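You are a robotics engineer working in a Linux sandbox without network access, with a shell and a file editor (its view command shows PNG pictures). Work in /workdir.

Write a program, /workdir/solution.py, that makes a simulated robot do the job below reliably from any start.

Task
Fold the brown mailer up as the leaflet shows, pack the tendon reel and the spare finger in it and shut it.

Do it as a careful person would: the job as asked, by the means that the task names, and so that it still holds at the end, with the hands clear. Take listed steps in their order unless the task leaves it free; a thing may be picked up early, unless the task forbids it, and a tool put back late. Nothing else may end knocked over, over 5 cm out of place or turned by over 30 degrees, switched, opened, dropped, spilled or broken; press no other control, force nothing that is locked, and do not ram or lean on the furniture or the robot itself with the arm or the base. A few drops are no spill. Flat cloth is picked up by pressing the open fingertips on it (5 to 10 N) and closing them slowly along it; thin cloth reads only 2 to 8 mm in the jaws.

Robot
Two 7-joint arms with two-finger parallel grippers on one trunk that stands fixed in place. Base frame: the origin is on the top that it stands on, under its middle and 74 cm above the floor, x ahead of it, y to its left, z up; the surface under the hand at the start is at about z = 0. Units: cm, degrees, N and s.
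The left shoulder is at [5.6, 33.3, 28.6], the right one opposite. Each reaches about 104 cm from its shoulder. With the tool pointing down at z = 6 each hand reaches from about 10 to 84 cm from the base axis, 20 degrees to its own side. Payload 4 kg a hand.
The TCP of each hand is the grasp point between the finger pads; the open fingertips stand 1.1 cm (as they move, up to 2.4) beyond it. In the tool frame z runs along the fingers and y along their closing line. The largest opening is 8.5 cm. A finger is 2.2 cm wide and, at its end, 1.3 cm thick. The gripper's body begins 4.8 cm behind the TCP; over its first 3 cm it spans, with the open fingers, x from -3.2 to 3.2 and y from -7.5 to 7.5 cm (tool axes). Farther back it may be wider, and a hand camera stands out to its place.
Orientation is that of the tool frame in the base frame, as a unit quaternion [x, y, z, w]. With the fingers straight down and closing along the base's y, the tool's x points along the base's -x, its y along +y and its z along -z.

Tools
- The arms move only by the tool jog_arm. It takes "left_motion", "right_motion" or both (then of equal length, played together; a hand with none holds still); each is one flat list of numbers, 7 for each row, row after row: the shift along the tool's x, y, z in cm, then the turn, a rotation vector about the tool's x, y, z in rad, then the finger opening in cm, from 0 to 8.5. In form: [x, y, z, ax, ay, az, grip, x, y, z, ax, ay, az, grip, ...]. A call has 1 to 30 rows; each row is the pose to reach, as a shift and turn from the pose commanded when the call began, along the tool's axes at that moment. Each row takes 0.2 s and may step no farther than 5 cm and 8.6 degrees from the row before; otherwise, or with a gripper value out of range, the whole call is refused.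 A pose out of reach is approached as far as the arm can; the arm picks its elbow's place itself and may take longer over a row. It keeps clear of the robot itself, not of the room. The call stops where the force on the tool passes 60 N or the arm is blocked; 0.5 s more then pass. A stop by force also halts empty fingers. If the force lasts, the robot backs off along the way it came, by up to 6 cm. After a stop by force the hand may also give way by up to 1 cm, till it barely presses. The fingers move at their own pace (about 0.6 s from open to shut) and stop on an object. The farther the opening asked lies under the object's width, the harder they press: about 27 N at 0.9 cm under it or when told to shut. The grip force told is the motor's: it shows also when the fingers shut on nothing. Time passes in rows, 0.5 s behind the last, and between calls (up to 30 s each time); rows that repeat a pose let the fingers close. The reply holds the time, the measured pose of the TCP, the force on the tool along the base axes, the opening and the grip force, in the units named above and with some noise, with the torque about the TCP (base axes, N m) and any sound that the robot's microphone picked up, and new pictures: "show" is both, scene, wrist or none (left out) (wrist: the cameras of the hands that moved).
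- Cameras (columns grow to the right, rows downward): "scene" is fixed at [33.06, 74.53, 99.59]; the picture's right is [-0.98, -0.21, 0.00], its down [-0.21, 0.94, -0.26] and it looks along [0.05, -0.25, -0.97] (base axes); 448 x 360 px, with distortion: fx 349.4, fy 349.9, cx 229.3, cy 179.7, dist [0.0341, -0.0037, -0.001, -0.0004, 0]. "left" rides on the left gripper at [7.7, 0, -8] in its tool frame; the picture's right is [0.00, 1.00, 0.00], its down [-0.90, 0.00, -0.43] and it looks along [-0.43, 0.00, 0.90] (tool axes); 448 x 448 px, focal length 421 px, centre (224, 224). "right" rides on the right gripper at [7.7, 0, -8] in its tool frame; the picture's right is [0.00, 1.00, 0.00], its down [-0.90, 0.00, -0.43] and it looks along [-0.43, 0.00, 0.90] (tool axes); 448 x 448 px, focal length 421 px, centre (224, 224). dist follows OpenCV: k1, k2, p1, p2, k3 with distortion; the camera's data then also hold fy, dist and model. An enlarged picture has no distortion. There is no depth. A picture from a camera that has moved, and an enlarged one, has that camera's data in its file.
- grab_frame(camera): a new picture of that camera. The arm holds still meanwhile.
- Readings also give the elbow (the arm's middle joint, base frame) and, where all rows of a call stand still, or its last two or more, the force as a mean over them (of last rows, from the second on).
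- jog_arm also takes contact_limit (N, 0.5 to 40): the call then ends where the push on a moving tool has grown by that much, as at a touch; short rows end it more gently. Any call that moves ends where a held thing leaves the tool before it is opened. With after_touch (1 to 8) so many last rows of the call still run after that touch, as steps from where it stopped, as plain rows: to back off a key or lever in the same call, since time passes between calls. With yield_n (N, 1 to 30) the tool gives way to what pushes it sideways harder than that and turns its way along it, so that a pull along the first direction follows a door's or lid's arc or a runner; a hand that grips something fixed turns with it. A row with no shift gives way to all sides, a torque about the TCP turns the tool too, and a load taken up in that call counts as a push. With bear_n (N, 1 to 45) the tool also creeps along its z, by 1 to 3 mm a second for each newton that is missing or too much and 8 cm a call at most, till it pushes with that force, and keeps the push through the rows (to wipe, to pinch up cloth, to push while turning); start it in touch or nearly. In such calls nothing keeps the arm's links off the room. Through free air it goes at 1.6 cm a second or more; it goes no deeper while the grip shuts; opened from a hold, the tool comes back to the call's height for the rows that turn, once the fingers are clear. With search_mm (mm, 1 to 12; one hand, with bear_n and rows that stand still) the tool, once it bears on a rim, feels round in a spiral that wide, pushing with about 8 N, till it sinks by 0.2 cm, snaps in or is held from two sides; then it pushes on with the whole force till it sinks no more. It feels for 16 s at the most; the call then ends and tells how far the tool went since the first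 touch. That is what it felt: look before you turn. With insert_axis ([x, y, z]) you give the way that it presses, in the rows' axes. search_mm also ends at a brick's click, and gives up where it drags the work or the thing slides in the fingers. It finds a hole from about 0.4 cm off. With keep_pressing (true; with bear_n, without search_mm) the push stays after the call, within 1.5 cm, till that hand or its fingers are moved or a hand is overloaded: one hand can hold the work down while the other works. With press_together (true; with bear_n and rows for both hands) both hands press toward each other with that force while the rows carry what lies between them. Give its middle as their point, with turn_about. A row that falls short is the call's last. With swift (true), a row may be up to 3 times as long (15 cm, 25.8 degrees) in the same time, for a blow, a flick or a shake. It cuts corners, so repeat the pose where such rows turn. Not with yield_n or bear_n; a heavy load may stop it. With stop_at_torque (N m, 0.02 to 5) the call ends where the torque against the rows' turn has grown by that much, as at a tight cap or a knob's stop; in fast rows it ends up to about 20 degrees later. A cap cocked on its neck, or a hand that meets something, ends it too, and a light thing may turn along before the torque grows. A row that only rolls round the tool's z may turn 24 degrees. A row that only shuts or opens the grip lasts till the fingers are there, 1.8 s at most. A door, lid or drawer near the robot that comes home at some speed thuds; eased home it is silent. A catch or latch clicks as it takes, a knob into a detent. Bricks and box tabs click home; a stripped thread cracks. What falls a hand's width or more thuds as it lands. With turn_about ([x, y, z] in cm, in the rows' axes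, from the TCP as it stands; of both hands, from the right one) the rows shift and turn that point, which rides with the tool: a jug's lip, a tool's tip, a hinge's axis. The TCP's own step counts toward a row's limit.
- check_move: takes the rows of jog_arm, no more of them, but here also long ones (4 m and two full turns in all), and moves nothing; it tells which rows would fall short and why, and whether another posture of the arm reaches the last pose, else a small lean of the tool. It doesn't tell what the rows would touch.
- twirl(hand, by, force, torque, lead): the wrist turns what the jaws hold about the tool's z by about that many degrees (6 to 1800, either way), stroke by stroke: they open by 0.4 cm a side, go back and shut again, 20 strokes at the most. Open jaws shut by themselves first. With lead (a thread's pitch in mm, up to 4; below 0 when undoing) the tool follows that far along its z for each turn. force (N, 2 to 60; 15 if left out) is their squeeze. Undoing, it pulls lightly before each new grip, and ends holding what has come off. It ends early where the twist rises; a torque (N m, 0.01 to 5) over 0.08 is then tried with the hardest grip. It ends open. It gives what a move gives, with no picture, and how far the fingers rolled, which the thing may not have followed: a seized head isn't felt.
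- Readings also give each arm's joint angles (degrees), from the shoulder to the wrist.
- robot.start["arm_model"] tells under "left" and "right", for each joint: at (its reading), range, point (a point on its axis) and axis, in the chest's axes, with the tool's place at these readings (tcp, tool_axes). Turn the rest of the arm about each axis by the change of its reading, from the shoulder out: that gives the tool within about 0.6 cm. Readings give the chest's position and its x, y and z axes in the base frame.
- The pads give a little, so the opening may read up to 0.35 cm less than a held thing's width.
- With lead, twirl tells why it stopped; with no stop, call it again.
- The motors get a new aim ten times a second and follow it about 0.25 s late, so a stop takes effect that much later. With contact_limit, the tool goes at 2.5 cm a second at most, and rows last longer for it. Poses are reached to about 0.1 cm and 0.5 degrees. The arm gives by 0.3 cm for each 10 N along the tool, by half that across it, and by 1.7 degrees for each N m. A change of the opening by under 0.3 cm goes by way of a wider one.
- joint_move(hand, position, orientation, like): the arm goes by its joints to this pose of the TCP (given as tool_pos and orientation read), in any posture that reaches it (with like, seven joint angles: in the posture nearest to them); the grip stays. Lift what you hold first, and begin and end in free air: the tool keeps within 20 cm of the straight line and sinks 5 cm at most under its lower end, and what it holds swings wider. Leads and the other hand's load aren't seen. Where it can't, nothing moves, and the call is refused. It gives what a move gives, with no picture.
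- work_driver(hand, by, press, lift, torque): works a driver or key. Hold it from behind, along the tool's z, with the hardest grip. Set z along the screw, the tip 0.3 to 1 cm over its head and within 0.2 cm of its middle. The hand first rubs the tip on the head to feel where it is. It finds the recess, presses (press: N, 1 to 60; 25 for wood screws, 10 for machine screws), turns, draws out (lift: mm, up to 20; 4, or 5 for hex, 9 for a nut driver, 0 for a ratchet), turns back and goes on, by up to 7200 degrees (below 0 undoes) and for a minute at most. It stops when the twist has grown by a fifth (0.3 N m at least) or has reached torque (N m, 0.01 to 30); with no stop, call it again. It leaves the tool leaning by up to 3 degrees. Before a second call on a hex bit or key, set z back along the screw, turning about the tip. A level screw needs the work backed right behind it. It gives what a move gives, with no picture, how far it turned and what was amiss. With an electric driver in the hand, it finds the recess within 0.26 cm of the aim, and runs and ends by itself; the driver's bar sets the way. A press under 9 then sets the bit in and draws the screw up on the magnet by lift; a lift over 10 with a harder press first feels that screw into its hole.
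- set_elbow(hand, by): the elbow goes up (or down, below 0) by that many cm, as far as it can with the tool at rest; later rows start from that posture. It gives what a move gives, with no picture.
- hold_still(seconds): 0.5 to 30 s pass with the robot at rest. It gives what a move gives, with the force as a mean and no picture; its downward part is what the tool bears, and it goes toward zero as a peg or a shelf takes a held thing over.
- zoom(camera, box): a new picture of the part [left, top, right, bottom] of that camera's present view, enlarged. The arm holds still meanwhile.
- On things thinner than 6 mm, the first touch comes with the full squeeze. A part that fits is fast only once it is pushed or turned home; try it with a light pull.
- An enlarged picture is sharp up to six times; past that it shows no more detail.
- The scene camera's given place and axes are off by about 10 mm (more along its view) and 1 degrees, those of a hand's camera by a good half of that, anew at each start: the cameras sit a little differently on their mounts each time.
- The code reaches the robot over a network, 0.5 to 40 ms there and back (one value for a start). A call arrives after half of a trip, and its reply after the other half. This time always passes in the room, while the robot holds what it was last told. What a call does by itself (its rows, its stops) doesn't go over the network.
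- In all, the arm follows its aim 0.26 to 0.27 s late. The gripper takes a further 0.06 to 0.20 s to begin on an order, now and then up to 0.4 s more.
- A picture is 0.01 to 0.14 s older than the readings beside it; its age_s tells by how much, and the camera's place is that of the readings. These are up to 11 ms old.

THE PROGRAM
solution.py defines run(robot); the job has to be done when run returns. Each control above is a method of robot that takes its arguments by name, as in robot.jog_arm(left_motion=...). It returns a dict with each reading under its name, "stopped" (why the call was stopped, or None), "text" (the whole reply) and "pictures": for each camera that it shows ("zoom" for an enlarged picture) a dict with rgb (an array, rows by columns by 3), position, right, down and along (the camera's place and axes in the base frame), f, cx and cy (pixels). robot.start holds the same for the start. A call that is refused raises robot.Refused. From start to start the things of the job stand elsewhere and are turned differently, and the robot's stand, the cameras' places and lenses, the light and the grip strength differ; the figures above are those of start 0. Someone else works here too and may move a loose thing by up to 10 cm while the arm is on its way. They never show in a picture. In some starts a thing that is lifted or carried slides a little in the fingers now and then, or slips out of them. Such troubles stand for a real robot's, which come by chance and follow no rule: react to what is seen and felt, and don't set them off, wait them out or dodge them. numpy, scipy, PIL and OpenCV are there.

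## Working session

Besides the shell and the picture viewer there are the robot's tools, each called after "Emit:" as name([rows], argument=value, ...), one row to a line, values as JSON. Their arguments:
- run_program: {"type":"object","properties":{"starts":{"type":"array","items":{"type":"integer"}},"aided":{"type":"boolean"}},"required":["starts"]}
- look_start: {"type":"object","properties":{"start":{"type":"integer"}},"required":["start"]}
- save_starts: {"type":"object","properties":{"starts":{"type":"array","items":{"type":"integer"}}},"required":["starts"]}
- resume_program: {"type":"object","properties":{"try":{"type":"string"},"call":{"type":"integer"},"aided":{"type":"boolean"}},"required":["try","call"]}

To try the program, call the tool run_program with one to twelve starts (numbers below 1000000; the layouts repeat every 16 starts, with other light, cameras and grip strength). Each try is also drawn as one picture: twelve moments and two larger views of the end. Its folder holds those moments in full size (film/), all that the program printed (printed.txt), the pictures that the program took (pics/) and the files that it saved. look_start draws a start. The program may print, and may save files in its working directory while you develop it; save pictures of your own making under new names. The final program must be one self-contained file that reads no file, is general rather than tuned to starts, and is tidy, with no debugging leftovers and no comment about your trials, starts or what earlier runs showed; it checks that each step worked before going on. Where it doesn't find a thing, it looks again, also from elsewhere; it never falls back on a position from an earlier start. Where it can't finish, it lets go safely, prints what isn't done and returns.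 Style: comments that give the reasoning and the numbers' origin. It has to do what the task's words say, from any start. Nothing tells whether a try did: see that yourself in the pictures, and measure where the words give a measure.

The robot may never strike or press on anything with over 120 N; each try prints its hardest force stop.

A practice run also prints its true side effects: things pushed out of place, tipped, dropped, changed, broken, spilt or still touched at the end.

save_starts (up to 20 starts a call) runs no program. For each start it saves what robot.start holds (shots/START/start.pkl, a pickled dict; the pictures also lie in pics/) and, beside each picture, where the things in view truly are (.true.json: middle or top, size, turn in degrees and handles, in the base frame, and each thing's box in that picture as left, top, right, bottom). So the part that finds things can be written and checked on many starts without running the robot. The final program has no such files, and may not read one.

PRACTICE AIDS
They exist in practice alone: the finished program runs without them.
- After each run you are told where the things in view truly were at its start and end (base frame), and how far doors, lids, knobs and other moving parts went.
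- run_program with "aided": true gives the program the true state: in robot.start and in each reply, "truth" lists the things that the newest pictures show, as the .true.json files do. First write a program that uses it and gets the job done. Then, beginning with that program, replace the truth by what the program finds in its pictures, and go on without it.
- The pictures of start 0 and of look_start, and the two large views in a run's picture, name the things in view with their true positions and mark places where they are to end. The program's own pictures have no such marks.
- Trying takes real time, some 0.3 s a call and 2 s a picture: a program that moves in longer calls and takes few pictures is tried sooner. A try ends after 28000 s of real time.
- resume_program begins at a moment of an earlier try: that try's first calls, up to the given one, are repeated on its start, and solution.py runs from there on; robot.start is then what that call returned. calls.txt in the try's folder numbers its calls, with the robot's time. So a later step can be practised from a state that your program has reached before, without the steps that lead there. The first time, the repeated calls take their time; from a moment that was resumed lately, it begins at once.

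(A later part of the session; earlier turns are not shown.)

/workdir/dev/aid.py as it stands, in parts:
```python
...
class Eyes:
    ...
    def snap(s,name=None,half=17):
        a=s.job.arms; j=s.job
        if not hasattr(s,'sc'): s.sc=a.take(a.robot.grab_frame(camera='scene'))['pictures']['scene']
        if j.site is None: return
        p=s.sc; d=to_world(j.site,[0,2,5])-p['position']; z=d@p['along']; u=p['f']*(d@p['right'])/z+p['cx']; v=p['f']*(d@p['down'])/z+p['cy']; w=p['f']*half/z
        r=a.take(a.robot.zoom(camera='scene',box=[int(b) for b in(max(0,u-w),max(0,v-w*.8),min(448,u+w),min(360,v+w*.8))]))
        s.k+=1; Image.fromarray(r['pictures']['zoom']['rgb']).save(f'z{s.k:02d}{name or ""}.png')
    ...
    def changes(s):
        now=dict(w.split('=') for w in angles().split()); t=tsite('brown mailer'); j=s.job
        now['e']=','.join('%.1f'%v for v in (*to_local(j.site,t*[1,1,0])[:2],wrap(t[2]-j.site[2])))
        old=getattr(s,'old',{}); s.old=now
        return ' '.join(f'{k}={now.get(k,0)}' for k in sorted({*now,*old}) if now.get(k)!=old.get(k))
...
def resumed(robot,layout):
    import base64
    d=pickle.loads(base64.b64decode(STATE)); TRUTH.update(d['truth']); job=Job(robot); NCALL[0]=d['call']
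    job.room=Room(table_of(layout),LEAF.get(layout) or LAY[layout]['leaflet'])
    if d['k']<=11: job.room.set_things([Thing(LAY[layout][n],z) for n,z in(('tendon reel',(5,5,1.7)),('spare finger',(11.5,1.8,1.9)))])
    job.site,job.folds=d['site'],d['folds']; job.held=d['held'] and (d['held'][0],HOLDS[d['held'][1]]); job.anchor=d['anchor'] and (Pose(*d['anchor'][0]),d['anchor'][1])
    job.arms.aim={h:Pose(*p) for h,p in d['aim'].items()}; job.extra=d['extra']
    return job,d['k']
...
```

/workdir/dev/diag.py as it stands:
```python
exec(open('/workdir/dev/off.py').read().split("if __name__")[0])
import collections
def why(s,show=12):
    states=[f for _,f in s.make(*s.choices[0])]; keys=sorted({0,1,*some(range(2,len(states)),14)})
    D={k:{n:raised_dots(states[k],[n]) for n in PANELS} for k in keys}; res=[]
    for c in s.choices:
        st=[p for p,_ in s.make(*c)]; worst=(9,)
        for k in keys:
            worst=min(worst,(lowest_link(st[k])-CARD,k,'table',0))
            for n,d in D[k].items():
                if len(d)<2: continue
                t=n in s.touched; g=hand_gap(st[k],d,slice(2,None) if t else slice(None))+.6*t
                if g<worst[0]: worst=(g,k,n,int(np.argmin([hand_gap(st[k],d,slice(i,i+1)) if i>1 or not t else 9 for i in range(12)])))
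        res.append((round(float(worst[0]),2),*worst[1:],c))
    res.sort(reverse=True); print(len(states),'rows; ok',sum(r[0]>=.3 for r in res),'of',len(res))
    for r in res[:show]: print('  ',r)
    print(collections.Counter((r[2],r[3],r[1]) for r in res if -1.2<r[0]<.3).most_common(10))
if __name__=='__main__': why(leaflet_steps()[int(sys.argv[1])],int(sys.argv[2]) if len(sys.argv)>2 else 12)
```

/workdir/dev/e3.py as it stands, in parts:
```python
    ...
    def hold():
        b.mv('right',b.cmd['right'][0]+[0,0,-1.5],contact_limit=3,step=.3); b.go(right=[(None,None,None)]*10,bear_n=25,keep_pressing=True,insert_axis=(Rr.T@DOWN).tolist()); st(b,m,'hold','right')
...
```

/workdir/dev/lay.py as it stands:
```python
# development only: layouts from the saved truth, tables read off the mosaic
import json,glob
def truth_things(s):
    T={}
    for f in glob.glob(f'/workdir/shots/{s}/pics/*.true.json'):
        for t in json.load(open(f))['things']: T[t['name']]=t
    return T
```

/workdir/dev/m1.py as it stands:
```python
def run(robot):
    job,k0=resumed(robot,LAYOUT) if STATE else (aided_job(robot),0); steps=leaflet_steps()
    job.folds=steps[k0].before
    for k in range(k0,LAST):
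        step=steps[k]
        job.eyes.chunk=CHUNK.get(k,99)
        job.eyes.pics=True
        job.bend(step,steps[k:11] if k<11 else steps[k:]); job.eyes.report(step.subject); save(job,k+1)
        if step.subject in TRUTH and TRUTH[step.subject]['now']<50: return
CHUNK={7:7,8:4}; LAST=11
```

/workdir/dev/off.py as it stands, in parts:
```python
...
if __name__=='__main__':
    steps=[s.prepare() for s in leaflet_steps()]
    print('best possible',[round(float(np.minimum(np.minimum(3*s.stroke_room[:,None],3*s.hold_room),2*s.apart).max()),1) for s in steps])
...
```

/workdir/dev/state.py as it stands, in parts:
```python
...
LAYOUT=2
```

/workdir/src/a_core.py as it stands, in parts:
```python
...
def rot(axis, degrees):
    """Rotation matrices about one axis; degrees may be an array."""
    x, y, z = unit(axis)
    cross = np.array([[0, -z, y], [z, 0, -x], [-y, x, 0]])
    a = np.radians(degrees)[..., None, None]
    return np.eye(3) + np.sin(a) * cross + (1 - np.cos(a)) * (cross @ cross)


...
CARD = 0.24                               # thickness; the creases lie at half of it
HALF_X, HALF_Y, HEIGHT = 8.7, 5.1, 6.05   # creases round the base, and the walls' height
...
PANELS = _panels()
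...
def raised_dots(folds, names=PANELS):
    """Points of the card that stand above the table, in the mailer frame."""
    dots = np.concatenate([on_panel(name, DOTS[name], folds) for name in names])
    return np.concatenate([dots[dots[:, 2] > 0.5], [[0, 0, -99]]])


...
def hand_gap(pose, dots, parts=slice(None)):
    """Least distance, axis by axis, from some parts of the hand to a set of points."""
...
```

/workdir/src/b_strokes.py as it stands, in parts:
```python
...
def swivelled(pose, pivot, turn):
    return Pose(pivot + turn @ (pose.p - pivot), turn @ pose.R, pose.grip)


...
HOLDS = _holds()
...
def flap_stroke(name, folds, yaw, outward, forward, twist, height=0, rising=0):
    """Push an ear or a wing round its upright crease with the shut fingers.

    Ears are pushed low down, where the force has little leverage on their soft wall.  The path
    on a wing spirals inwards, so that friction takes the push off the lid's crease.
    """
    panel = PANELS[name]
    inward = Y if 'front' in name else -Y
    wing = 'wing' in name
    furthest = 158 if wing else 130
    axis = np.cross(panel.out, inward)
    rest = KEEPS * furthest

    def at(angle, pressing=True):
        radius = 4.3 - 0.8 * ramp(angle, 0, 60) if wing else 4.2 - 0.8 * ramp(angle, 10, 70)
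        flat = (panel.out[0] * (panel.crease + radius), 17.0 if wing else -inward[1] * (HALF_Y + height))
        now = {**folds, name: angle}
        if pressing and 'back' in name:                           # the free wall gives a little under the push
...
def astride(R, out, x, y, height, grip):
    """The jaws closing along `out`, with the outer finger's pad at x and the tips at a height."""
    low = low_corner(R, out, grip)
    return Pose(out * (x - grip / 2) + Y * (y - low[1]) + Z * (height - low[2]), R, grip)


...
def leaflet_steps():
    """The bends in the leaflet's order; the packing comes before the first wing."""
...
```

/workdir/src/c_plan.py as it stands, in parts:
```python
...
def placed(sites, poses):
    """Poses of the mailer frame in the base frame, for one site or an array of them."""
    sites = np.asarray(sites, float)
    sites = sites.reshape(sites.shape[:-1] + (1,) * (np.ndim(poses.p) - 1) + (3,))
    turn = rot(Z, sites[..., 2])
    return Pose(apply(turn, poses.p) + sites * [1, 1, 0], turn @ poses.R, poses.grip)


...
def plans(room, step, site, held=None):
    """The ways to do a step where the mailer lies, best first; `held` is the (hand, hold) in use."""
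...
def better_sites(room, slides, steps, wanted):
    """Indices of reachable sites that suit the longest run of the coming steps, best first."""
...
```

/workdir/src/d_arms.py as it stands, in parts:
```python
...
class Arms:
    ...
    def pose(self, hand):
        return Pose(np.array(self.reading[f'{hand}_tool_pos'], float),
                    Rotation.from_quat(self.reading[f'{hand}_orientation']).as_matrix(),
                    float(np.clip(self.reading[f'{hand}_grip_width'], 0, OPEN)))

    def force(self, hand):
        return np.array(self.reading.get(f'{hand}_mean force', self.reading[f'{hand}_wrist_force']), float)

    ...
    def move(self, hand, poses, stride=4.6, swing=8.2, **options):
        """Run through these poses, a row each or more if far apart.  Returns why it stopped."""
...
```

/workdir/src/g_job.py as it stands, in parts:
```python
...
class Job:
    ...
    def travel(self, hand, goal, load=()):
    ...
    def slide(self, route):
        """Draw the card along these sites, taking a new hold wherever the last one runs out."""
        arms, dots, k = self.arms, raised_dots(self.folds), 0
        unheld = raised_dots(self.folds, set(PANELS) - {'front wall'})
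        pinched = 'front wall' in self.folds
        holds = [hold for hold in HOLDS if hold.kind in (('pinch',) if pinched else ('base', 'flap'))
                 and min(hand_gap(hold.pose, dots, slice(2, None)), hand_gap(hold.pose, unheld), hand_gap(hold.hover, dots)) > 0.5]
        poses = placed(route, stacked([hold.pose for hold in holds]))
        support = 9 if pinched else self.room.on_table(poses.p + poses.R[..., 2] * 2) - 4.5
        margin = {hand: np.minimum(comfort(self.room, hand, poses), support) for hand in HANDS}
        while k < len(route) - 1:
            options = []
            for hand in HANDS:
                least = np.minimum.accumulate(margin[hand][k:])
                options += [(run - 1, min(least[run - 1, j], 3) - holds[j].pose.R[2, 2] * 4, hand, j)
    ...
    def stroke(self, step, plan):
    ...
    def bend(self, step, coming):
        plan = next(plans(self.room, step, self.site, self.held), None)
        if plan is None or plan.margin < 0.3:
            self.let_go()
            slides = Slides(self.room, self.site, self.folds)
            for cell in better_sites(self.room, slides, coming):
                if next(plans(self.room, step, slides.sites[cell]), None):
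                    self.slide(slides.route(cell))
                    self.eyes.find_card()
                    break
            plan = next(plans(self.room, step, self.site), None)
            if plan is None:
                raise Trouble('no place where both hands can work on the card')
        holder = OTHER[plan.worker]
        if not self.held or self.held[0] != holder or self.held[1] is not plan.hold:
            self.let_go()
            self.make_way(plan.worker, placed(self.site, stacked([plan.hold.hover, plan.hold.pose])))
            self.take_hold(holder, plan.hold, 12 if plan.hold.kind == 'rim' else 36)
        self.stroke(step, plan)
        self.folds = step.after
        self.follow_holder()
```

```bash
cd /workdir && sed -i 's/steps=\[s.prepare() for s in leaflet_steps()\]/steps=[s.prepare() for s in leaflet_steps()[:int(os.environ.get("N",15))]]/' dev/off.py && export N=11 && (timeout 550 python dev/off.py 2 0 4 > /tmp/o1 2>&1 & timeout 550 python dev/off.py 13 14 12 > /tmp/o2 2>&1; wait); cat /tmp/o1 /tmp/o2
```

```text
best possible [6.6, 6.7, 1.8, 3.0, 1.7, 3.0, 1.7, 2.1, 2.2, 2.1, 2.2]
== layout 2 [  27.5   43.4 -108. ]
 0l2.7 1l2.6 2l1.8
   slide 5 to [ 30.5  40.4 -98. ]:  3l1.4 4l1.7 5r2.1 6r1.4 7r1.6 8r1.2 9l1.6 10l1.6   (28s)
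== layout 0 [  23.5   43.9 -108. ]
 0l1.9 1l1.7 2l1.8
   slide 17 to [ 32.5  31.9 232. ]:  3l2.0 4l1.4
   slide 6 to [ 35.5  28.9 572. ]:  5r1.0
   slide 7 to [ 35.5  22.9 582. ]:  6r1.6 7r1.9 8r2.2 9l2.1 10l2.2   (62s)
== layout 4 [ 29.5  40.4 173. ]
 0l2.4
   slide 5 to [ 29.5  37.4 513. ]:  1l0.6 2l1.6
   slide 20 to [ 32.5  28.4 583. ]:  3l2.3 4l1.6
   slide 4 to [ 35.5  28.4 933. ]:  5r1.0
   slide 2 to [ 35.5  28.4 943. ]:  6r1.0 7r2.1 8r2.2 9l2.1 10l2.2   (80s)
best possible [6.6, 6.7, 1.8, 3.0, 1.7, 3.0, 1.7, 2.1, 2.2, 2.1, 2.2]
== layout 13 [ 12.5  10.9 -80. ]
 0r0.4
   slide 13 to [ 15.5   4.9 -30. ]:  1l1.4 2l1.8
   slide 19 to [ 21.5  -7.1 270. ]:  3l0.2
   slide 5 to [ 24.5  -7.1 610. ]:  4l0.1
   slide 5 to [ 27.5  -7.1 630. ]:  5r1.8
   slide 11 to [ 27.5 -16.1 660. ]:  6r1.4 7r1.7 8r1.2
   slide 0 to [ 27.5 -16.1 660. ]:  9l0.1 10l1.5   (131s)
== layout 14 [ 19. -21.  99.]
 0r1.5 1l0.3 2r0.9
   slide 40 to [ 25. -12. 269.]:  3l1.4
   slide 11 to [ 25.  -3. 289.]:  4l0.0 5r2.6
   slide 4 to [ 25.  -3. 309.]:  6r1.4 7r1.9 8l1.6
   STUCK at left reachable 34000 least 1.2   (99s)
== layout 12 [ 17.5  20.1 -76. ]
 0r2.3 1l0.8 2l1.8
   slide 13 to [ 17.5  17.1 224. ]:  3l1.0 4l0.9
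   slide 27 to [ 20.5  38.1 274. ]:  5r1.3 6r1.1 7r1.3 8r1.3
   slide 35 to [ 32.5  26.1 394. ]:  9r2.1 10r2.2   (47s)
```

```bash
cd /workdir && python - <<'E'
p='src/g_job.py'; s=open(p).read()
s=s.replace("if plan is None or plan.margin < 0.3:","if plan is None or plan.margin < (0.8 if self.folds else 0.2):")
s=s.replace("better_sites(self.room, slides, coming):","better_sites(self.room, slides, coming, 0.9):")
open(p,'w').write(s)
E
./rs runs/046_start2 3 dev/m1.py
```

```text
resume 046_start2 call 68
```

Emit:
resume_program(try="046_start2", call=68, aided=true)

```text
start 2: the program crashed; ended at 160 s after 4 calls; force stops 0; side effects: none; picture: runs/047_start2/film.png
truly, at the start (base frame, cm): brown mailer middle [27.5, 43.4, 0.1], turned -108.0 degrees; tendon reel middle [49.2, 59.3, 0.9], turned 172.0 degrees; brown mailer inside top [27.9, 43.3, 0.3], turned -108.0 degrees; spare finger middle [38.3, 64.7, 1.0], turned -44.0 degrees; brown mailer back wall middle [35.3, 40.9, 0.1], turned to -0.0 degrees (shut 90.0, open 0.0); leaflet middle [57.6, 15.3, 13.3], turned -138.0 degrees; brown mailer left back ear middle [38.4, 51.0, 0.1], turned to 0.0 degrees (shut 90.0, open 0.0); brown mailer lid middle [42.9, 38.4, 0.1], turned to -0.0 degrees (shut 90.0, open 0.0); brown mailer left lid wing middle [46.0, 47.8, 0.1], turned to 0.0 degrees (shut 90.0, open 0.0); brown mailer left outer wall middle [31.2, 54.6, 0.1], turned to -0.0 degrees (shut 90.0, open 0.0); brown mailer left wall top middle [32.2, 57.7, 0.1], turned to -0.0 degrees (shut 90.0, open 0.0); brown mailer tuck flap middle [50.2, 36.0, 0.1], turned to -0.0 degrees (shut 90.0, open 0.0); brown mailer right back ear middle [31.8, 30.8, 0.1], turned to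 0.0 degrees (shut 90.0, open 0.0); brown mailer right lid wing middle [39.8, 28.9, 0.1], turned to 0.0 degrees (shut 90.0, open 0.0); brown mailer left inner wall middle [33.2, 60.8, 0.1], turned to -0.0 degrees (shut 90.0, open 0.0); brown mailer front wall middle [19.8, 45.9, 0.1], turned to 0.0 degrees (shut 90.0, open 0.0)
truly, at the end (base frame, cm): brown mailer middle [27.5, 43.5, 0.1], turned -108.0 degrees; tendon reel middle [49.2, 59.3, 0.9], turned 172.0 degrees; brown mailer inside top [27.8, 43.4, 0.3], turned -108.0 degrees; spare finger middle [38.3, 64.7, 1.0], turned -44.0 degrees; brown mailer right inner wall middle [21.8, 26.1, 0.1], turned to 0.2 degrees (shut 90.0, open 0.0); brown mailer right wall top middle [22.8, 29.2, 0.1], turned to -0.2 degrees (shut 90.0, open 0.0); brown mailer tuck flap middle [39.3, 39.7, 16.2], turned to -0.4 degrees (shut 90.0, open 0.0); brown mailer right outer wall middle [23.8, 32.3, 0.1], turned to -0.0 degrees (shut 90.0, open 0.0); brown mailer right back ear middle [30.6, 32.0, 3.1], turned to -45.7 degrees (shut 90.0, open 0.0); brown mailer right lid wing middle [31.8, 31.6, 10.2], turned to 0.0 degrees (shut 90.0, open 0.0); brown mailer right front ear middle [18.3, 35.3, 2.8], turned to -1.1 degrees (shut 90.0, open 0.0); brown mailer left lid wing middle [38.0, 50.6, 10.1], turned to 0.1 degrees (shut 90.0, open 0.0); brown mailer lid middle [34.9, 41.1, 10.1], turned to -41.5 degrees (shut 90.0, open 0.0); brown mailer back wall middle [32.1, 42.0, 3.2], turned to 93.7 degrees (shut 90.0, open 0.0); brown mailer front wall middle [21.6, 45.4, 2.9], turned to 69.4 degrees (shut 90.0, open 0.0); brown mailer left back ear middle [36.8, 51.0, 3.1], turned to -45.7 degrees (shut 90.0, open 0.0)
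truly, parts that move: brown mailer back wall turns from 90 (shut) to 0 (open) degrees: -0 at the start, -0 to 167.1 on the way, 93.7 at the end; brown mailer left back ear turns from 90 (shut) to 0 (open) degrees: 0 at the start, -80.3 to 0.1 on the way, -45.7 at the end; brown mailer lid turns from 90 (shut) to 0 (open) degrees: -0 at the start, -81 to 18.5 on the way, -41.5 at the end; brown mailer left lid wing turns from 90 (shut) to 0 (open) degrees: 0 at the start, 0 to 0.1 on the way, 0.1 at the end; brown mailer left outer wall turns from 90 (shut) to 0 (open) degrees: -0 at the start, -0 to -0 on the way, -0 at the end; brown mailer left wall top turns from 90 (shut) to 0 (open) degrees: -0 at the start, -0 to -0 on the way, -0 at the end; brown mailer tuck flap turns from 90 (shut) to 0 (open) degrees: -0 at the start, -1.4 to 3.7 on the way, -0.4 at the end; brown mailer right back ear turns from 90 (shut) to 0 (open) degrees: 0 at the start, -80.3 to 0.1 on the way, -45.7 at the end
   stop: stopped in row 5 (right hand): the held thing left the tool; the commanded pose is now the measured one
Traceback (most recent call last):
  File "solution.py", line 1515, in run
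    job.bend(step,steps[k:11] if k<11 else steps[k:]); job.eyes.report(step.subject); save(job,k+1)
    ~~~~~~~~^^^^^^^^^^^^^^^^^^^^^^^^^^^^^^^^^^^^^^^^^
  File "solution.py", line 1402, in bend
    self.slide(slides.route(cell))
    ~~~~~~~~~~^^^^^^^^^^^^^^^^^^^^
  File "solution.py", line 1261, in slide
    poses = placed(route, stacked([hold.pose for hold in holds]))
                          ~~~~~~~^^^^^^^^^^^^^^^^^^^^^^^^^^^^^^^
  File "solution.py", line 630, in stacked
    return Pose(*(np.array(part, float) for part in zip(*poses)))
TypeError: Pose.__new__() missing 3 required positional arguments: 'p', 'R', and 'grip'
```

```bash
cd /workdir && python - <<'E'
p='src/g_job.py'; s=open(p).read()
s=s.replace("and min(hand_gap(hold.pose, dots, slice(2, None)), hand_gap(hold.pose, unheld), hand_gap(hold.hover, dots)) > 0.5]",
"and min(hand_gap(hold.pose._replace(grip=hold.hover.grip), dots, slice(2, None)),\n                         hand_gap(hold.pose, unheld), hand_gap(hold.hover, dots)) > 0.4]")
open(p,'w').write(s)
E
cat > /tmp/a.py <<'E'
exec(open('/workdir/dev/off.py').read().split("if __name__")[0])
f=leaflet_steps()[3].before; dots=raised_dots(f); un=raised_dots(f,set(PANELS)-{'front wall'})
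print([ (round(hand_gap(h.pose._replace(grip=h.hover.grip), dots, slice(2, None)),1),round(hand_gap(h.pose,un),1),round(hand_gap(h.hover,dots),1)) for h in HOLDS if h.kind=='pinch'][:24])
E
python /tmp/a.py; ./rs runs/046_start2 3 dev/m1.py
```

```text
[(2.0, 2.9, 3.0), (2.0, 2.5, 3.0), (2.0, 1.0, 3.0), (2.0, 2.9, 3.0), (2.0, 1.5, 3.0), (2.0, 0.1, 3.0), (1.6, 1.6, 2.2), (1.7, 0.4, 2.3), (2.0, 0.1, 2.3), (0.7, 0.1, 1.8), (0.7, 0.0, 1.8), (1.1, 0.0, 1.8), (2.0, 2.9, 3.0), (2.0, 2.5, 3.0), (2.0, 1.0, 3.0), (2.0, 2.9, 3.0), (2.0, 1.5, 3.0), (2.0, 0.1, 3.0), (1.6, 1.6, 2.2), (1.7, 0.4, 2.3), (2.0, 0.1, 2.3), (0.7, 0.1, 1.8), (0.7, -0.0, 1.8), (1.1, -0.0, 1.8)]
resume 046_start2 call 68
```

Emit:
resume_program(try="046_start2", call=68, aided=true)

```text
start 2: the program ran to its end; ended at 500 s after 138 calls; force stops 0; side effects: wh mailer front is still touched; picture: runs/048_start2/film.png
truly, at the start (base frame, cm): brown mailer middle [27.5, 43.4, 0.1], turned -108.0 degrees; tendon reel middle [49.2, 59.3, 0.9], turned 172.0 degrees; brown mailer inside top [27.9, 43.3, 0.3], turned -108.0 degrees; spare finger middle [38.3, 64.7, 1.0], turned -44.0 degrees; brown mailer back wall middle [35.3, 40.9, 0.1], turned to -0.0 degrees (shut 90.0, open 0.0); leaflet middle [57.6, 15.3, 13.3], turned -138.0 degrees; brown mailer left back ear middle [38.4, 51.0, 0.1], turned to 0.0 degrees (shut 90.0, open 0.0); brown mailer lid middle [42.9, 38.4, 0.1], turned to -0.0 degrees (shut 90.0, open 0.0); brown mailer left lid wing middle [46.0, 47.8, 0.1], turned to 0.0 degrees (shut 90.0, open 0.0); brown mailer left outer wall middle [31.2, 54.6, 0.1], turned to -0.0 degrees (shut 90.0, open 0.0); brown mailer left wall top middle [32.2, 57.7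, 0.1], turned to -0.0 degrees (shut 90.0, open 0.0); brown mailer tuck flap middle [50.2, 36.0, 0.1], turned to -0.0 degrees (shut 90.0, open 0.0); brown mailer right back ear middle [31.8, 30.8, 0.1], turned to 0.0 degrees (shut 90.0, open 0.0); brown mailer right lid wing middle [39.8, 28.9, 0.1], turned to 0.0 degrees (shut 90.0, open 0.0); brown mailer left inner wall middle [33.2, 60.8, 0.1], turned to -0.0 degrees (shut 90.0, open 0.0); brown mailer front wall middle [19.8, 45.9, 0.1], turned to 0.0 degrees (shut 90.0, open 0.0)
truly, at the end (base frame, cm): brown mailer middle [32.9, 27.9, 0.2], turned -128.0 degrees; tendon reel middle [49.2, 59.3, 0.9], turned 172.0 degrees; brown mailer inside top [33.2, 27.6, 0.3], turned -128.0 degrees; spare finger middle [38.3, 64.7, 1.0], turned -44.0 degrees; brown mailer front wall middle [28.8, 31.0, 3.2], turned to 89.9 degrees (shut 90.0, open 0.0); brown mailer right front ear middle [25.3, 23.0, 3.1], turned to 87.2 degrees (shut 90.0, open 0.0); brown mailer left inner wall middle [39.3, 36.1, 6.6], turned to 65.9 degrees (shut 90.0, open 0.0); brown mailer right inner wall middle [26.3, 19.4, 6.7], turned to 69.4 degrees (shut 90.0, open 0.0); brown mailer left wall top middle [40.8, 38.0, 4.8], turned to 36.3 degrees (shut 90.0, open 0.0); brown mailer right outer wall middle [26.2, 19.3, 2.4], turned to 44.2 degrees (shut 90.0, open 0.0); brown mailer left back ear middle [41.8, 32.6, 3.5], turned to 68.8 degrees (shut 90.0, open 0.0); brown mailer left outer wall middle [39.5, 36.4, 2.3], turned to 47.1 degrees (shut 90.0, open 0.0); brown mailer left front ear middle [35.9, 36.4, 3.0], turned to 86.2 degrees (shut 90.0, open 0.0); brown mailer right back ear middle [30.5, 18.0, 3.7], turned to 66.8 degrees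 (shut 90.0, open 0.0); brown mailer left lid wing middle [48.3, 28.5, 8.0], turned to 0.1 degrees (shut 90.0, open 0.0); brown mailer back wall middle [37.7, 24.1, 3.0], turned to 69.5 degrees (shut 90.0, open 0.0)
truly, parts that move: brown mailer back wall turns from 90 (shut) to 0 (open) degrees: -0 at the start, -0 to 95.2 on the way, 69.5 at the end; brown mailer left back ear turns from 90 (shut) to 0 (open) degrees: 0 at the start, -47.7 to 89.3 on the way, 68.8 at the end; brown mailer lid turns from 90 (shut) to 0 (open) degrees: -0 at the start, -44 to -0 on the way, -44 at the end; brown mailer left lid wing turns from 90 (shut) to 0 (open) degrees: 0 at the start, 0 to 0.1 on the way, 0.1 at the end; brown mailer left outer wall turns from 90 (shut) to 0 (open) degrees: -0 at the start, -0 to 89.6 on the way, 47.1 at the end; brown mailer left wall top turns from 90 (shut) to 0 (open) degrees: -0 at the start, -0 to 42.3 on the way, 36.3 at the end; brown mailer tuck flap turns from 90 (shut) to 0 (open) degrees: -0 at the start, -0.4 to -0 on the way, -0.4 at the end; brown mailer right back ear turns from 90 (shut) to 0 (open) degrees: 0 at the start, -49.3 to 98.2 on the way, 66.8 at the end
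, 63.35]
   e=0.2,-0.0,0.2 low=1 rfe=87
right: right margin 2.2 axis [-0. -0.  1.] cam [ 0. -1.  0.] tip [18.44  0.    7.74] | hold pinch [-2.7  -5.1   3.35] [-0.5  -0.    0.87] | offset [0. 0. 0.] call 165
   4/32 z22 F [0.2 0.1 0.8] err [ 0.12 -0.13  0.28] g 4.64 bw=72 rbe=77 row=59 rwt=29 H [ 2. -1.  4.]
   8/32 z23 F [0.9 0.2 0.7] err [ 0.12 -0.18  0.2 ] g 4.64 rbe=86 rfe=89 riw=8 row=80 rwt=40 H [ 0. -0.  5.]
   12/32 z24 F [-0.  -2.1  2.4] err [ 0.23 -0.09  0.27] g 4.64 e=0.1,0.1,0.2 rbe=88 riw=15 row=87 rwt=66 H [ 1. -1.  2.]
   16/32 z25 F [-0.3  0.3  2.5] err [0.2  0.06 0.21] g 4.68 bw=73 rbe=98 rfe=90 riw=54 row=90 rwt=61 H [ 0. -0.  2.]
   stop: stopped in row 4 (right hand): the held thing left the tool; the commanded pose is now the measured one
   20/32 z26 F [-1.1  0.7  1.3] err [0. 0. 0.] g 2.63 e=0.3,0.0,0.2 rbe=89 rfe=89 riw=96 row=89 rwt=53 H [0. 0. 1.]
   24/32 z27 F [3.  1.1 5.6] err [ 0.24 -0.01  0.11] g 0.76 rbe=90 rfe=90 riw=125 row=90 rwt=54 H [-1.  0.  0.]
   28/32 z28 F [2.6 1.1 5. ] err [ 0.24 -0.01  0.1 ] g 0.76 bw=74 H [-2. -1. -0.]
   32/32 z29 F [-0.6  0.  -0.4] err [ 0.01  0.08 -0.44] g 3.04 low=0 rbe=74 rfe=87 riw=70 row=50 rwt=32 H [-1. -0.  1.]
== right t=447 call 182 z30: bw=74 fw=90 lbe=64 lfe=66 lid=-44 rbe=74 rfe=87 riw=70 row=49 rwt=32 | site [  33.12   27.92 -128.19] err [ 0.17 -0.02] 0.2 0
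   ~ right hand out of reach, approached as far as the arm can: row 1
   elbow right [13.01 -5.17 59.36] [16.73, -6.09, 58.89]
   ~ left hand out of reach, approached as far as the arm can: row 1
   elbow left [31.92 41.73 60.56] [33.26, 38.39, 59.95]
 [edge [-0.6  0.2 -0.1] bw=74 fw=90 lbe=64 lfe=66 low=1 lid=-44 rbe=72 rfe=87 riw=69 row=46 rwt=32]   e=0.3,0.2,-0.0 low=1 rbe=72 riw=69 row=46
left: left margin 2.1 axis [-0.31 -0.    0.95] cam [ 0. -1.  0.] tip [-17.4    2.4   -0.83] | hold pinch [ 4.1  -5.1   3.39] [ 0.26 -0.    0.97] | offset [0.29 0.   0.  ] call 196
== left t=488 call 200 z32: bw=72 fw=90 lbe=64 lfe=85 liw=2 low=56 lwt=36 lid=-44 rbe=70 rfe=87 riw=69 row=46 rwt=32 | site [  32.97   27.99 -128.24] err [0.19 0.06] 0.2 1
   bw=72 e=0.2,0.1,0.2 lfe=85 liw=2 low=37 lwt=36 rbe=70
left: left margin 2.2 axis [-0. -0.  1.] cam [ 0. -1.  0.] tip [-18.44   1.2    7.74] | hold pinch [ 4.1  -5.1   3.39] [ 0.26 -0.    0.97] | offset [0. 0. 0.] call 203
== left t=500 call 206 z34: bw=70 fw=90 lbe=69 lfe=86 liw=66 low=47 lwt=36 lid=-44 rbe=67 rfe=87 riw=69 row=44 rwt=32 | site [  32.93   28.   -128.07] err [0.1  0.03] 0.1 0
```

```bash
cd /workdir && cat runs/048_start2/printed.txt | cut -c1-260 | head -48; cd runs/048_start2; ../../sheet ../../v/s.png 4 0.7 z22.png z23.png z24.png z25.png z26.png z27.png z28.png z29.png
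```

```text
   stop: stopped in row 5 (right hand): the held thing left the tool; the commanded pose is now the measured one
  site error [1.   0.11] 0.0
   bw=89 e=0.0,0.0,0.0 fw=70 lbe=-46 lfe=-1 lid=-42 rbe=-46 rfe=-1
   ~ right hand out of reach, approached as far as the arm can: row 1
   elbow right [12.1  -4.49 58.92] [8.15, -3.51, 58.54]
   bw=86 e=-0.1,-0.0,0.0 fw=90 lbe=-48 lid=-43
left back ear: left margin 3.0 axis [-0.69 -0.    0.72] cam [-0.68  0.32 -0.66] tip [-10.11   9.27   2.89] | hold pinch [ 2.6  -5.1   3.39] [ 0.26 -0.    0.97] | offset [0. 0. 0.] call 89
== left back ear t=239 call 92 z3: bw=85 fw=90 lbe=64 lfe=-1 lid=-43 rbe=-46 rfe=-1 | site [  30.19   28.05 -128.01] err [-0.05 -0.02] 0.0 0
   lbe=64 lid=-44
left front ear: left margin 1.7 axis [-0.59 -0.21  0.78] cam [-0.57  0.79 -0.22] tip [-12.48  -6.54   1.92] | hold pinch [ 2.6  -5.1   3.39] [ 0.26 -0.    0.97] | offset [0. 0. 0.] call 95
== left front ear t=251 call 97 z5: bw=86 fw=90 lbe=64 lfe=66 lid=-44 rbe=-46 rfe=-1 | site [  30.21   28.04 -128.03] err [-0.04 -0.04] 0.0 0
  site error [0.13 0.1 ] 0.1
   bw=85 e=0.0,0.0,0.0 fw=70 lfe=66 rbe=-45
   bw=84 e=-0.2,0.0,0.6 fw=90 rbe=-49
right back ear: right margin 1.0 axis [ 0.69 -0.19  0.69] cam [ 0.66 -0.21 -0.72] tip [10.59  9.54  2.87] | hold pinch [-5.5 -5.1  3.4] [-0. -0.  1.] | offset [0. 0. 0.] call 115
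== right back ear t=329 call 118 z8: bw=86 fw=90 lbe=64 lfe=66 lid=-44 rbe=65 rfe=-1 | site [  36.09   28.01 -148.42] err [-0.01  0.01] -0.6 0
  site error [0.19 0.09] 0.2
   bw=86 e=0.0,0.0,0.0 fw=70 rbe=65
   e=0.1,0.0,0.4 fw=90
right front ear: right margin 1.6 axis [-0. -0.  1.] cam [0. 1. 0.] tip [12.6  -6.32  2.36] | hold pinch [-2.7  -5.1   3.35] [-0.5  -0.    0.87] | offset [0. 0. 0.] call 136
== right front ear t=399 call 138 z11: bw=86 fw=90 lbe=64 lfe=66 lid=-44 rbe=65 rfe=87 | site [  33.03   28.11 -128.41] err [0.18 0.1 ] 0.4 0
 [edge [ 0.6 -0.   0. ] bw=86 fw=90 lbe=64 lfe=66 low=3 lid=-44 rbe=65 rfe=87 row=1]   e=-0.0,0.1,0.4 low=3 rfe=87 row=1
right: right margin 1.9 axis [ 0.3  -0.21  0.93] cam [-0.06 -0.98 -0.2 ] tip [17.48  3.64 -0.6 ] | hold pinch [-2.7  -5.1   3.35] [-0.5  -0.    0.87] | offset [-0.07  0.    0.  ] call 145
   7/44 z13 F [3.2 1.  1.4] err [ 0.11  0.04 -0.03] g 6.87 e=0.0,0.1,0.4 riw=8 row=8 rwt=8 H [-3. -1. -0.]
   14/44 z14 F [ 1.7  0.2 -0.7] err [-0.07  0.12  0.02] g 4.12 riw=22 row=3 rwt=44 H [-1.  0.  1.]
   21/44 z15 F [2.4 0.2 0.6] err [ 0.08  0.09 -0.  ] g 0.23 riw=17 row=13 rwt=61 H [-2.  0.  0.]
   28/44 z16 F [-0.8 -1.3 -4.2] err [ 0.01  0.1  -0.08] g 0.23 bw=74 e=0.3,0.2,0.4 low=4 rbe=74 riw=8 row=51 rwt=30 H [0. 1. 3.]
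   35/44 z17 F [ 2.9 -0.1 -3.9] err [ 0.02  0.12 -0.19] g 0.23 e=0.1,0.2,0.4 low=5 rbe=89 rfe=90 riw=-5 row=90 rwt=5 H [-1. -0.  3.]
   42/44 z18 F [ 1.1 -0.1  1.2] err [-0.18  0.04 -0.01] g 6.82 e=0.2,0.1,0.4 low=4 rbe=74 rfe=88 riw=3 row=50 rwt=26 H [-1.  0. -1.]
   44/44 z19 F [-0.6  0.   0.7] err [-0.14  0.05 -0.07] g 6.82 rbe=69 riw=4 row=43 rwt=25 H [-1.  1.  2.]
== right t=428 call 161 z20: bw=74 fw=90 lbe=64 lfe=66 low=1 lid=-44 rbe=69 rfe=87 riw=4 row=43 rwt=25 | site [  33.13   28.04 -128.23] err [ 0.19 -0.02] 0.2 0
   ~ right hand out of reach, approached as far as the arm can: row 1
   elbow right [ 12.87 -11.71  64.22] [17.2, -13.06, 63.35]
   e=0.2,-0.0,0.2 low=1 rfe=87
right: right margin 2.2 axis [-0. -0.  1.] cam [ 0. -1.  0.] tip [18.44  0.    7.74] | hold pinch [-2.7  -5.1   3.35] [-0.5  -0.    0.87] | offset [0. 0. 0.] call 165
   4/32 z22 F [0.2 0.1 0.8] err [ 0.12 -0.13  0.28] g 4.64 bw=72 rbe=77 row=59 rwt=29 H [ 2. -1.  4.]
   8/32 z23 F [0.9 0.2 0.7] err [ 0.12 -0.18  0.2 ] g 4.64 rbe=86 rfe=89 riw=8 row=80 rwt=40 H [ 0. -0.  5.]
   12/32 z24 F [-0.  -2.1  2.4] err [ 0.23 -0.09  0.27] g 4.64 e=0.1,0.1,0.2 rbe=88 riw=15 row=87 rwt=66 H [ 1. -1.  2.]
   16/32 z25 F [-0.3  0.3  2.5] err [0.2  0.06 0.21] g 4.68 bw=73 rbe=98 rfe=90 riw=54 row=90 rwt=61 H [ 0. -0.  2.]
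   stop: stopped in row 4 (right hand): the held thing left the tool; the commanded pose is now the measured one
   20/32 z26 F [-1.1  0.7  1.3] err [0. 0. 0.] g 2.63 e=0.3,0.0,0.2 rbe=89 rfe=89 riw=96 row=89 rwt=53 H [0. 0. 1.]
   24/32 z27 F [3.  1.1 5.6] err [ 0.24 -0.01  0.11] g 0.76 rbe=90 rfe=90 riw=125 row=90 rwt=54 H [-1.  0.  0.]
   28/32 z28 F [2.6 1.1 5. ] err [ 0.24 -0.01  0.1 ] g 0.76 bw=74 H [-2. -1. -0.]
   32/32 z29 F [-0.6  0.  -0.4] err [ 0.01  0.08 -0.44] g 3.04 low=0 rbe=74 rfe=87 riw=70 row=50 rwt=32 H [-1. -0.  1.]
== right t=447 call 182 z30: bw=74 fw=90 lbe=64 lfe=66 lid=-44 rbe=74 rfe=87 riw=70 row=49 rwt=32 | site [  33.12   27.92 -128.19] err [ 0.17 -0.02] 0.2 0
   ~ right hand out of reach, approached as far as the arm can: row 1
   elbow right [13.01 -5.17 59.36] [16.73, -6.09, 58.89]
   ~ left hand out of reach, approached as far as the arm can: row 1
```

View /workdir/v/s.png

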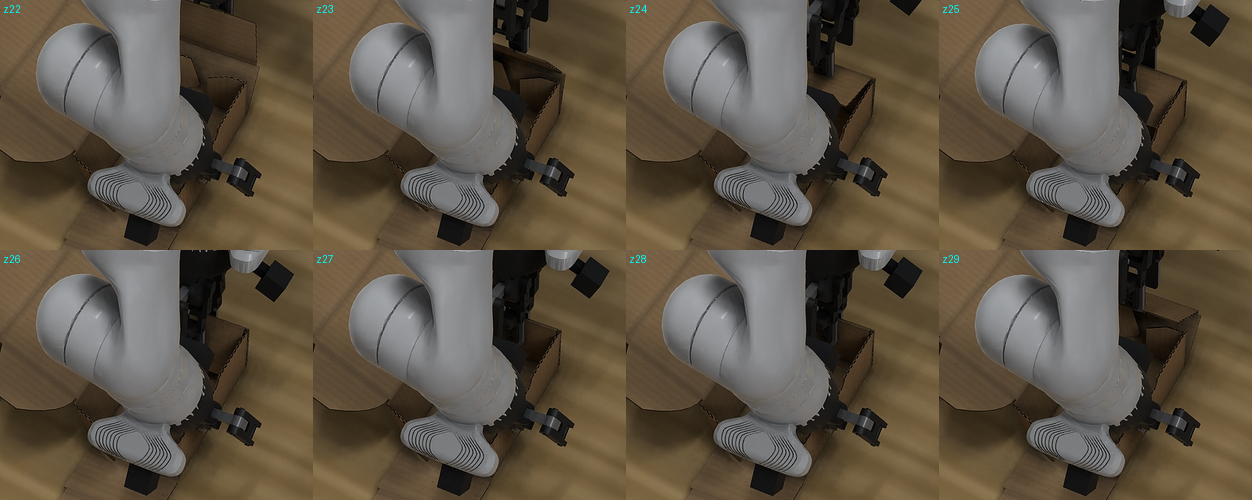

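```bash
cd /workdir && cat > dev/m7.py <<'E'
def run(robot):
    job,k0=resumed(robot,LAYOUT); steps=leaflet_steps(); step=steps[k0]; job.folds=step.before; a=job.arms
    plan=next(plans(job.room,step,job.site,job.held)); h=plan.worker
    path=[placed(job.site,p) for p in plan.stroke]; job.travel(h,path[0]); a.move(h,path[1:20])
    def rep(l):
        job.eyes.snap(l,9); P=a.pose(h)
        print(l,'F',(a.force(h)@rot(Z,job.site[2])).round(1),'g %.2f %.0fN'%(P.grip,a.reading[h+'_gripper_force']),job.eyes.changes(),'clicks',a.clicks,flush=True)
        return a.clicks
    rep('mid')
    R0=plan.stroke[5].R
    def at(g,z,lean=0,dx=0.):
        P=astride(R0,X,HALF_X+CARD/2-max(.84-g,0)/2+dx,0,z,g)
        return placed(job.site,swivelled(P,np.array([8.4,0,4.]),rot(Y,-lean)))
    a.move(h,[at(2.6,3,0,.3),at(1.8,2.8,0,.2),at(1.3,2.6,0,.1),at(1.3,2.6,0,.1),at(1.3,2.6,0,.1)]); rep('g13')
    a.move(h,[at(.9,2.6)]*6); rep('g09')
    a.move(h,[at(.9,z) for z in np.arange(2.5,1.7,-.1)]); rep('g09down')
    if not a.clicks:
        a.move(h,[at(0,1.8)]*6); rep('g0')
        a.move(h,[at(0,z) for z in np.arange(1.7,0.7,-.1)]); rep('g0down')
    if not a.clicks:
        a.move(h,[at(2,1.5,0,.5)]*4+[at(2,2.6,8,.5)]*3+[at(0,2.6,8)]*6); rep('lean')
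        a.move(h,[at(0,z,8) for z in np.arange(2.5,1.2,-.1)]); rep('leandown')
    a.move(h,[at(3,2.5,0,1)]*5); rep('open')
E
./rs runs/048_start2 8 dev/m7.py
```

```text
resume 048_start2 call 161
```

Emit:
resume_program(try="048_start2", call=161, aided=true)

```text
start 2: the program ran to its end; ended at 458 s after 21 calls; force stops 0; side effects: wh mailer front is still touched; wh mailer right inner is still touched; picture: runs/049_start2/film.png
truly, at the start (base frame, cm): brown mailer middle [27.5, 43.4, 0.1], turned -108.0 degrees; tendon reel middle [49.2, 59.3, 0.9], turned 172.0 degrees; brown mailer inside top [27.9, 43.3, 0.3], turned -108.0 degrees; spare finger middle [38.3, 64.7, 1.0], turned -44.0 degrees; brown mailer back wall middle [35.3, 40.9, 0.1], turned to -0.0 degrees (shut 90.0, open 0.0); leaflet middle [57.6, 15.3, 13.3], turned -138.0 degrees; brown mailer left back ear middle [38.4, 51.0, 0.1], turned to 0.0 degrees (shut 90.0, open 0.0); brown mailer lid middle [42.9, 38.4, 0.1], turned to -0.0 degrees (shut 90.0, open 0.0); brown mailer left lid wing middle [46.0, 47.8, 0.1], turned to 0.0 degrees (shut 90.0, open 0.0); brown mailer left outer wall middle [31.2, 54.6, 0.1], turned to -0.0 degrees (shut 90.0, open 0.0); brown mailer left wall top middle [32.2, 57.7, 0.1], turned to -0.0 degrees (shut 90.0, open 0.0); brown mailer tuck flap middle [50.2, 36.0, 0.1], turned to -0.0 degrees (shut 90.0, open 0.0); brown mailer right back ear middle [31.8, 30.8, 0.1], turned to 0.0 degrees (shut 90.0, open 0.0); brown mailer right lid wing middle [39.8, 28.9, 0.1], turned to 0.0 degrees (shut 90.0, open 0.0); brown mailer left inner wall middle [33.2, 60.8, 0.1], turned to -0.0 degrees (shut 90.0, open 0.0); brown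 mailer front wall middle [19.8, 45.9, 0.1], turned to 0.0 degrees (shut 90.0, open 0.0)
truly, at the end (base frame, cm): brown mailer middle [33.1, 27.9, 0.1], turned -129.0 degrees; tendon reel middle [49.2, 59.3, 0.9], turned 172.0 degrees; spare finger middle [38.3, 64.7, 1.0], turned -44.0 degrees; brown mailer right inner wall middle [28.5, 22.1, 3.8], turned to 119.1 degrees (shut 90.0, open 0.0); brown mailer right wall top middle [27.8, 21.2, 6.4], turned to 42.6 degrees (shut 90.0, open 0.0); brown mailer right outer wall middle [27.6, 21.1, 3.2], turned to 89.9 degrees (shut 90.0, open 0.0); brown mailer right front ear middle [25.6, 23.1, 3.0], turned to 89.5 degrees (shut 90.0, open 0.0); brown mailer front wall middle [29.1, 31.1, 3.1], turned to 90.1 degrees (shut 90.0, open 0.0); brown mailer left front ear middle [36.5, 37.1, 3.0], turned to 65.2 degrees (shut 90.0, open 0.0); brown mailer back wall middle [37.6, 24.3, 3.1], turned to 77.1 degrees (shut 90.0, open 0.0); brown mailer left outer wall middle [40.4, 37.1, 0.2], turned to 0.8 degrees (shut 90.0, open 0.0); brown mailer left back ear middle [41.9, 32.9, 3.4], turned to 63.3 degrees (shut 90.0, open 0.0); brown mailer left wall top middle [42.5, 39.7, 0.2], turned to 0.3 degrees (shut 90.0, open 0.0); brown mailer lid middle [41.4, 21.2, 8.7], turned to -44.5 degrees (shut 90.0, open 0.0); brown mailer left inner wall middle [44.5, 42.2, 0.3], turned to 0.1 degrees (shut 90.0, open 0.0); brown mailer left lid wing middle [47.7, 29.0, 8.7], turned to 0.1 degrees (shut 90.0, open 0.0)
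truly, parts that move: brown mailer back wall turns from 90 (shut) to 0 (open) degrees: -0 at the start, -0 to 77.1 on the way, 77.1 at the end; brown mailer left back ear turns from 90 (shut) to 0 (open) degrees: 0 at the start, -46.6 to 63.7 on the way, 63.3 at the end; brown mailer lid turns from 90 (shut) to 0 (open) degrees: -0 at the start, -47.7 to -0 on the way, -44.5 at the end; brown mailer left lid wing turns from 90 (shut) to 0 (open) degrees: 0 at the start, 0 to 0.1 on the way, 0.1 at the end; brown mailer left outer wall turns from 90 (shut) to 0 (open) degrees: -0 at the start, -0 to 4.7 on the way, 0.8 at the end; brown mailer left wall top turns from 90 (shut) to 0 (open) degrees: -0 at the start, -0 to 0.3 on the way, 0.3 at the end; brown mailer tuck flap turns from 90 (shut) to 0 (open) degrees: -0 at the start, -0.4 to -0 on the way, -0.4 at the end; brown mailer right back ear turns from 90 (shut) to 0 (open) degrees: 0 at the start, 0 to 88.7 on the way, 88.7 at the end
   ~ right hand out of reach, approached as far as the arm can: row 1
   elbow right [ 12.8  -11.72  64.24] [17.56, -13.12, 63.51]
mid F [-1.  -0.4  0.6] g 4.18 1N bw=73 e=0.1,0.1,0.2 fw=90 lbe=63 lfe=65 lid=-44 low=1 rbe=89 rfe=89 riw=78 row=88 rwt=55 clicks 0
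g13 F [-3.7  1.6  6.2] g 1.65 10N low=0 rfe=90 riw=114 row=90 rwt=50 clicks 0
g09 F [-2.5  2.2  5.2] g 1.26 13N bw=74 e=0.1,0.1,-0.8 riw=118 rwt=52 clicks 0
g09down F [ 1.8  2.4 15.9] g 1.26 13N e=0.1,0.1,0.2 rwt=53 clicks 0
g0 F [ 5.1  2.2 16.4] g 0.74 34N bw=75 riw=124 rwt=55 clicks 0
g0down F [13.3  6.4 33.1] g 0.74 34N  clicks 0
lean F [ 1.5  2.  -0.6] g 1.11 26N bw=76 e=0.3,0.0,-0.8 fw=91 low=1 riw=125 rwt=54 clicks 0
leandown F [ 3.4  3.7 12.6] g 1.20 26N bw=77 e=0.1,-0.1,-0.8 riw=124 rwt=56 clicks 0
open F [-1.5 -0.  -0.1] g 3.03 0N e=0.1,0.1,-0.8 fw=90 riw=119 rwt=43 clicks 0
```

```bash
cd /workdir && python - <<'E'
p='src/b_strokes.py'; s=open(p).read()
s=s.replace("furthest = 158 if wing else 130","furthest = 158 if wing else 166")
open(p,'w').write(s)
E
python dev/diag.py 3 10; python dev/diag.py 4 6
```

```text
38 rows; ok 8 of 432
   (0.72, 1, 'left back ear', 2, (30, 52, 15, 0.4, 2.3, 28))
   (0.61, 1, 'left back ear', 2, (210, 44, 15, 0.4, 2.3, 28))
   (0.61, 1, 'left back ear', 2, (30, 44, 15, 0.4, 2.3, 28))
   (0.49, 29, 'left back ear', 2, (240, 44, 0, 0.15, 2.3, 28))
   (0.4, 29, 'left back ear', 2, (210, 44, 0, 0.4, 2.3, 28))
   (0.35, 13, 'left front ear', 5, (30, 52, 15, 0.15, 2.3, 28))
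   (0.32, 34, 'left front ear', 5, (30, 52, 15, 0.15, 2.3, 0))
   (0.31, 29, 'back wall', 2, (30, 52, 0, 0.15, 2.3, 28))
   (0.29, 24, 'back wall', 2, (240, 44, 0, 0.4, 2.3, 28))
   (0.29, 24, 'back wall', 2, (180, 44, 0, 0.4, 2.3, 0))
[(('left lid wing', 6, 1), 48), (('table', 0, 7), 26), (('left lid wing', 7, 29), 26), (('table', 0, 13), 24), (('left lid wing', 7, 1), 23), (('back wall', 2, 24), 21), (('front wall', 5, 29), 20), (('left front ear', 5, 29), 16), (('back wall', 3, 24), 15), (('left lid wing', 10, 29), 11)]
33 rows; ok 0 of 144
   (0.13, 20, 'front wall', 2, (270, 18, 0, 0, 2.4))
   (0.13, 20, 'front wall', 2, (90, 18, 0, 0, 2.4))
   (0.12, 14, 'left back ear', 2, (270, 36, 0, 0, 2.4))
   (0.12, 14, 'left back ear', 2, (90, 36, 0, 0, 2.4))
   (0.11, 20, 'front wall', 2, (270, 0, 0, 0, 2.4))
   (0.11, 20, 'front wall', 2, (90, 0, 0, 0, 2.4))
[(('front wall', 2, 20), 42), (('front wall', 3, 20), 20), (('left back ear', 2, 14), 13), (('front wall', 3, 18), 10), (('left back ear', 2, 16), 8), (('front wall', 4, 18), 6), (('front wall', 4, 20), 4), (('front wall', 3, 16), 4), (('back wall', 5, 20), 4), (('left back ear', 2, 27), 3)]
```

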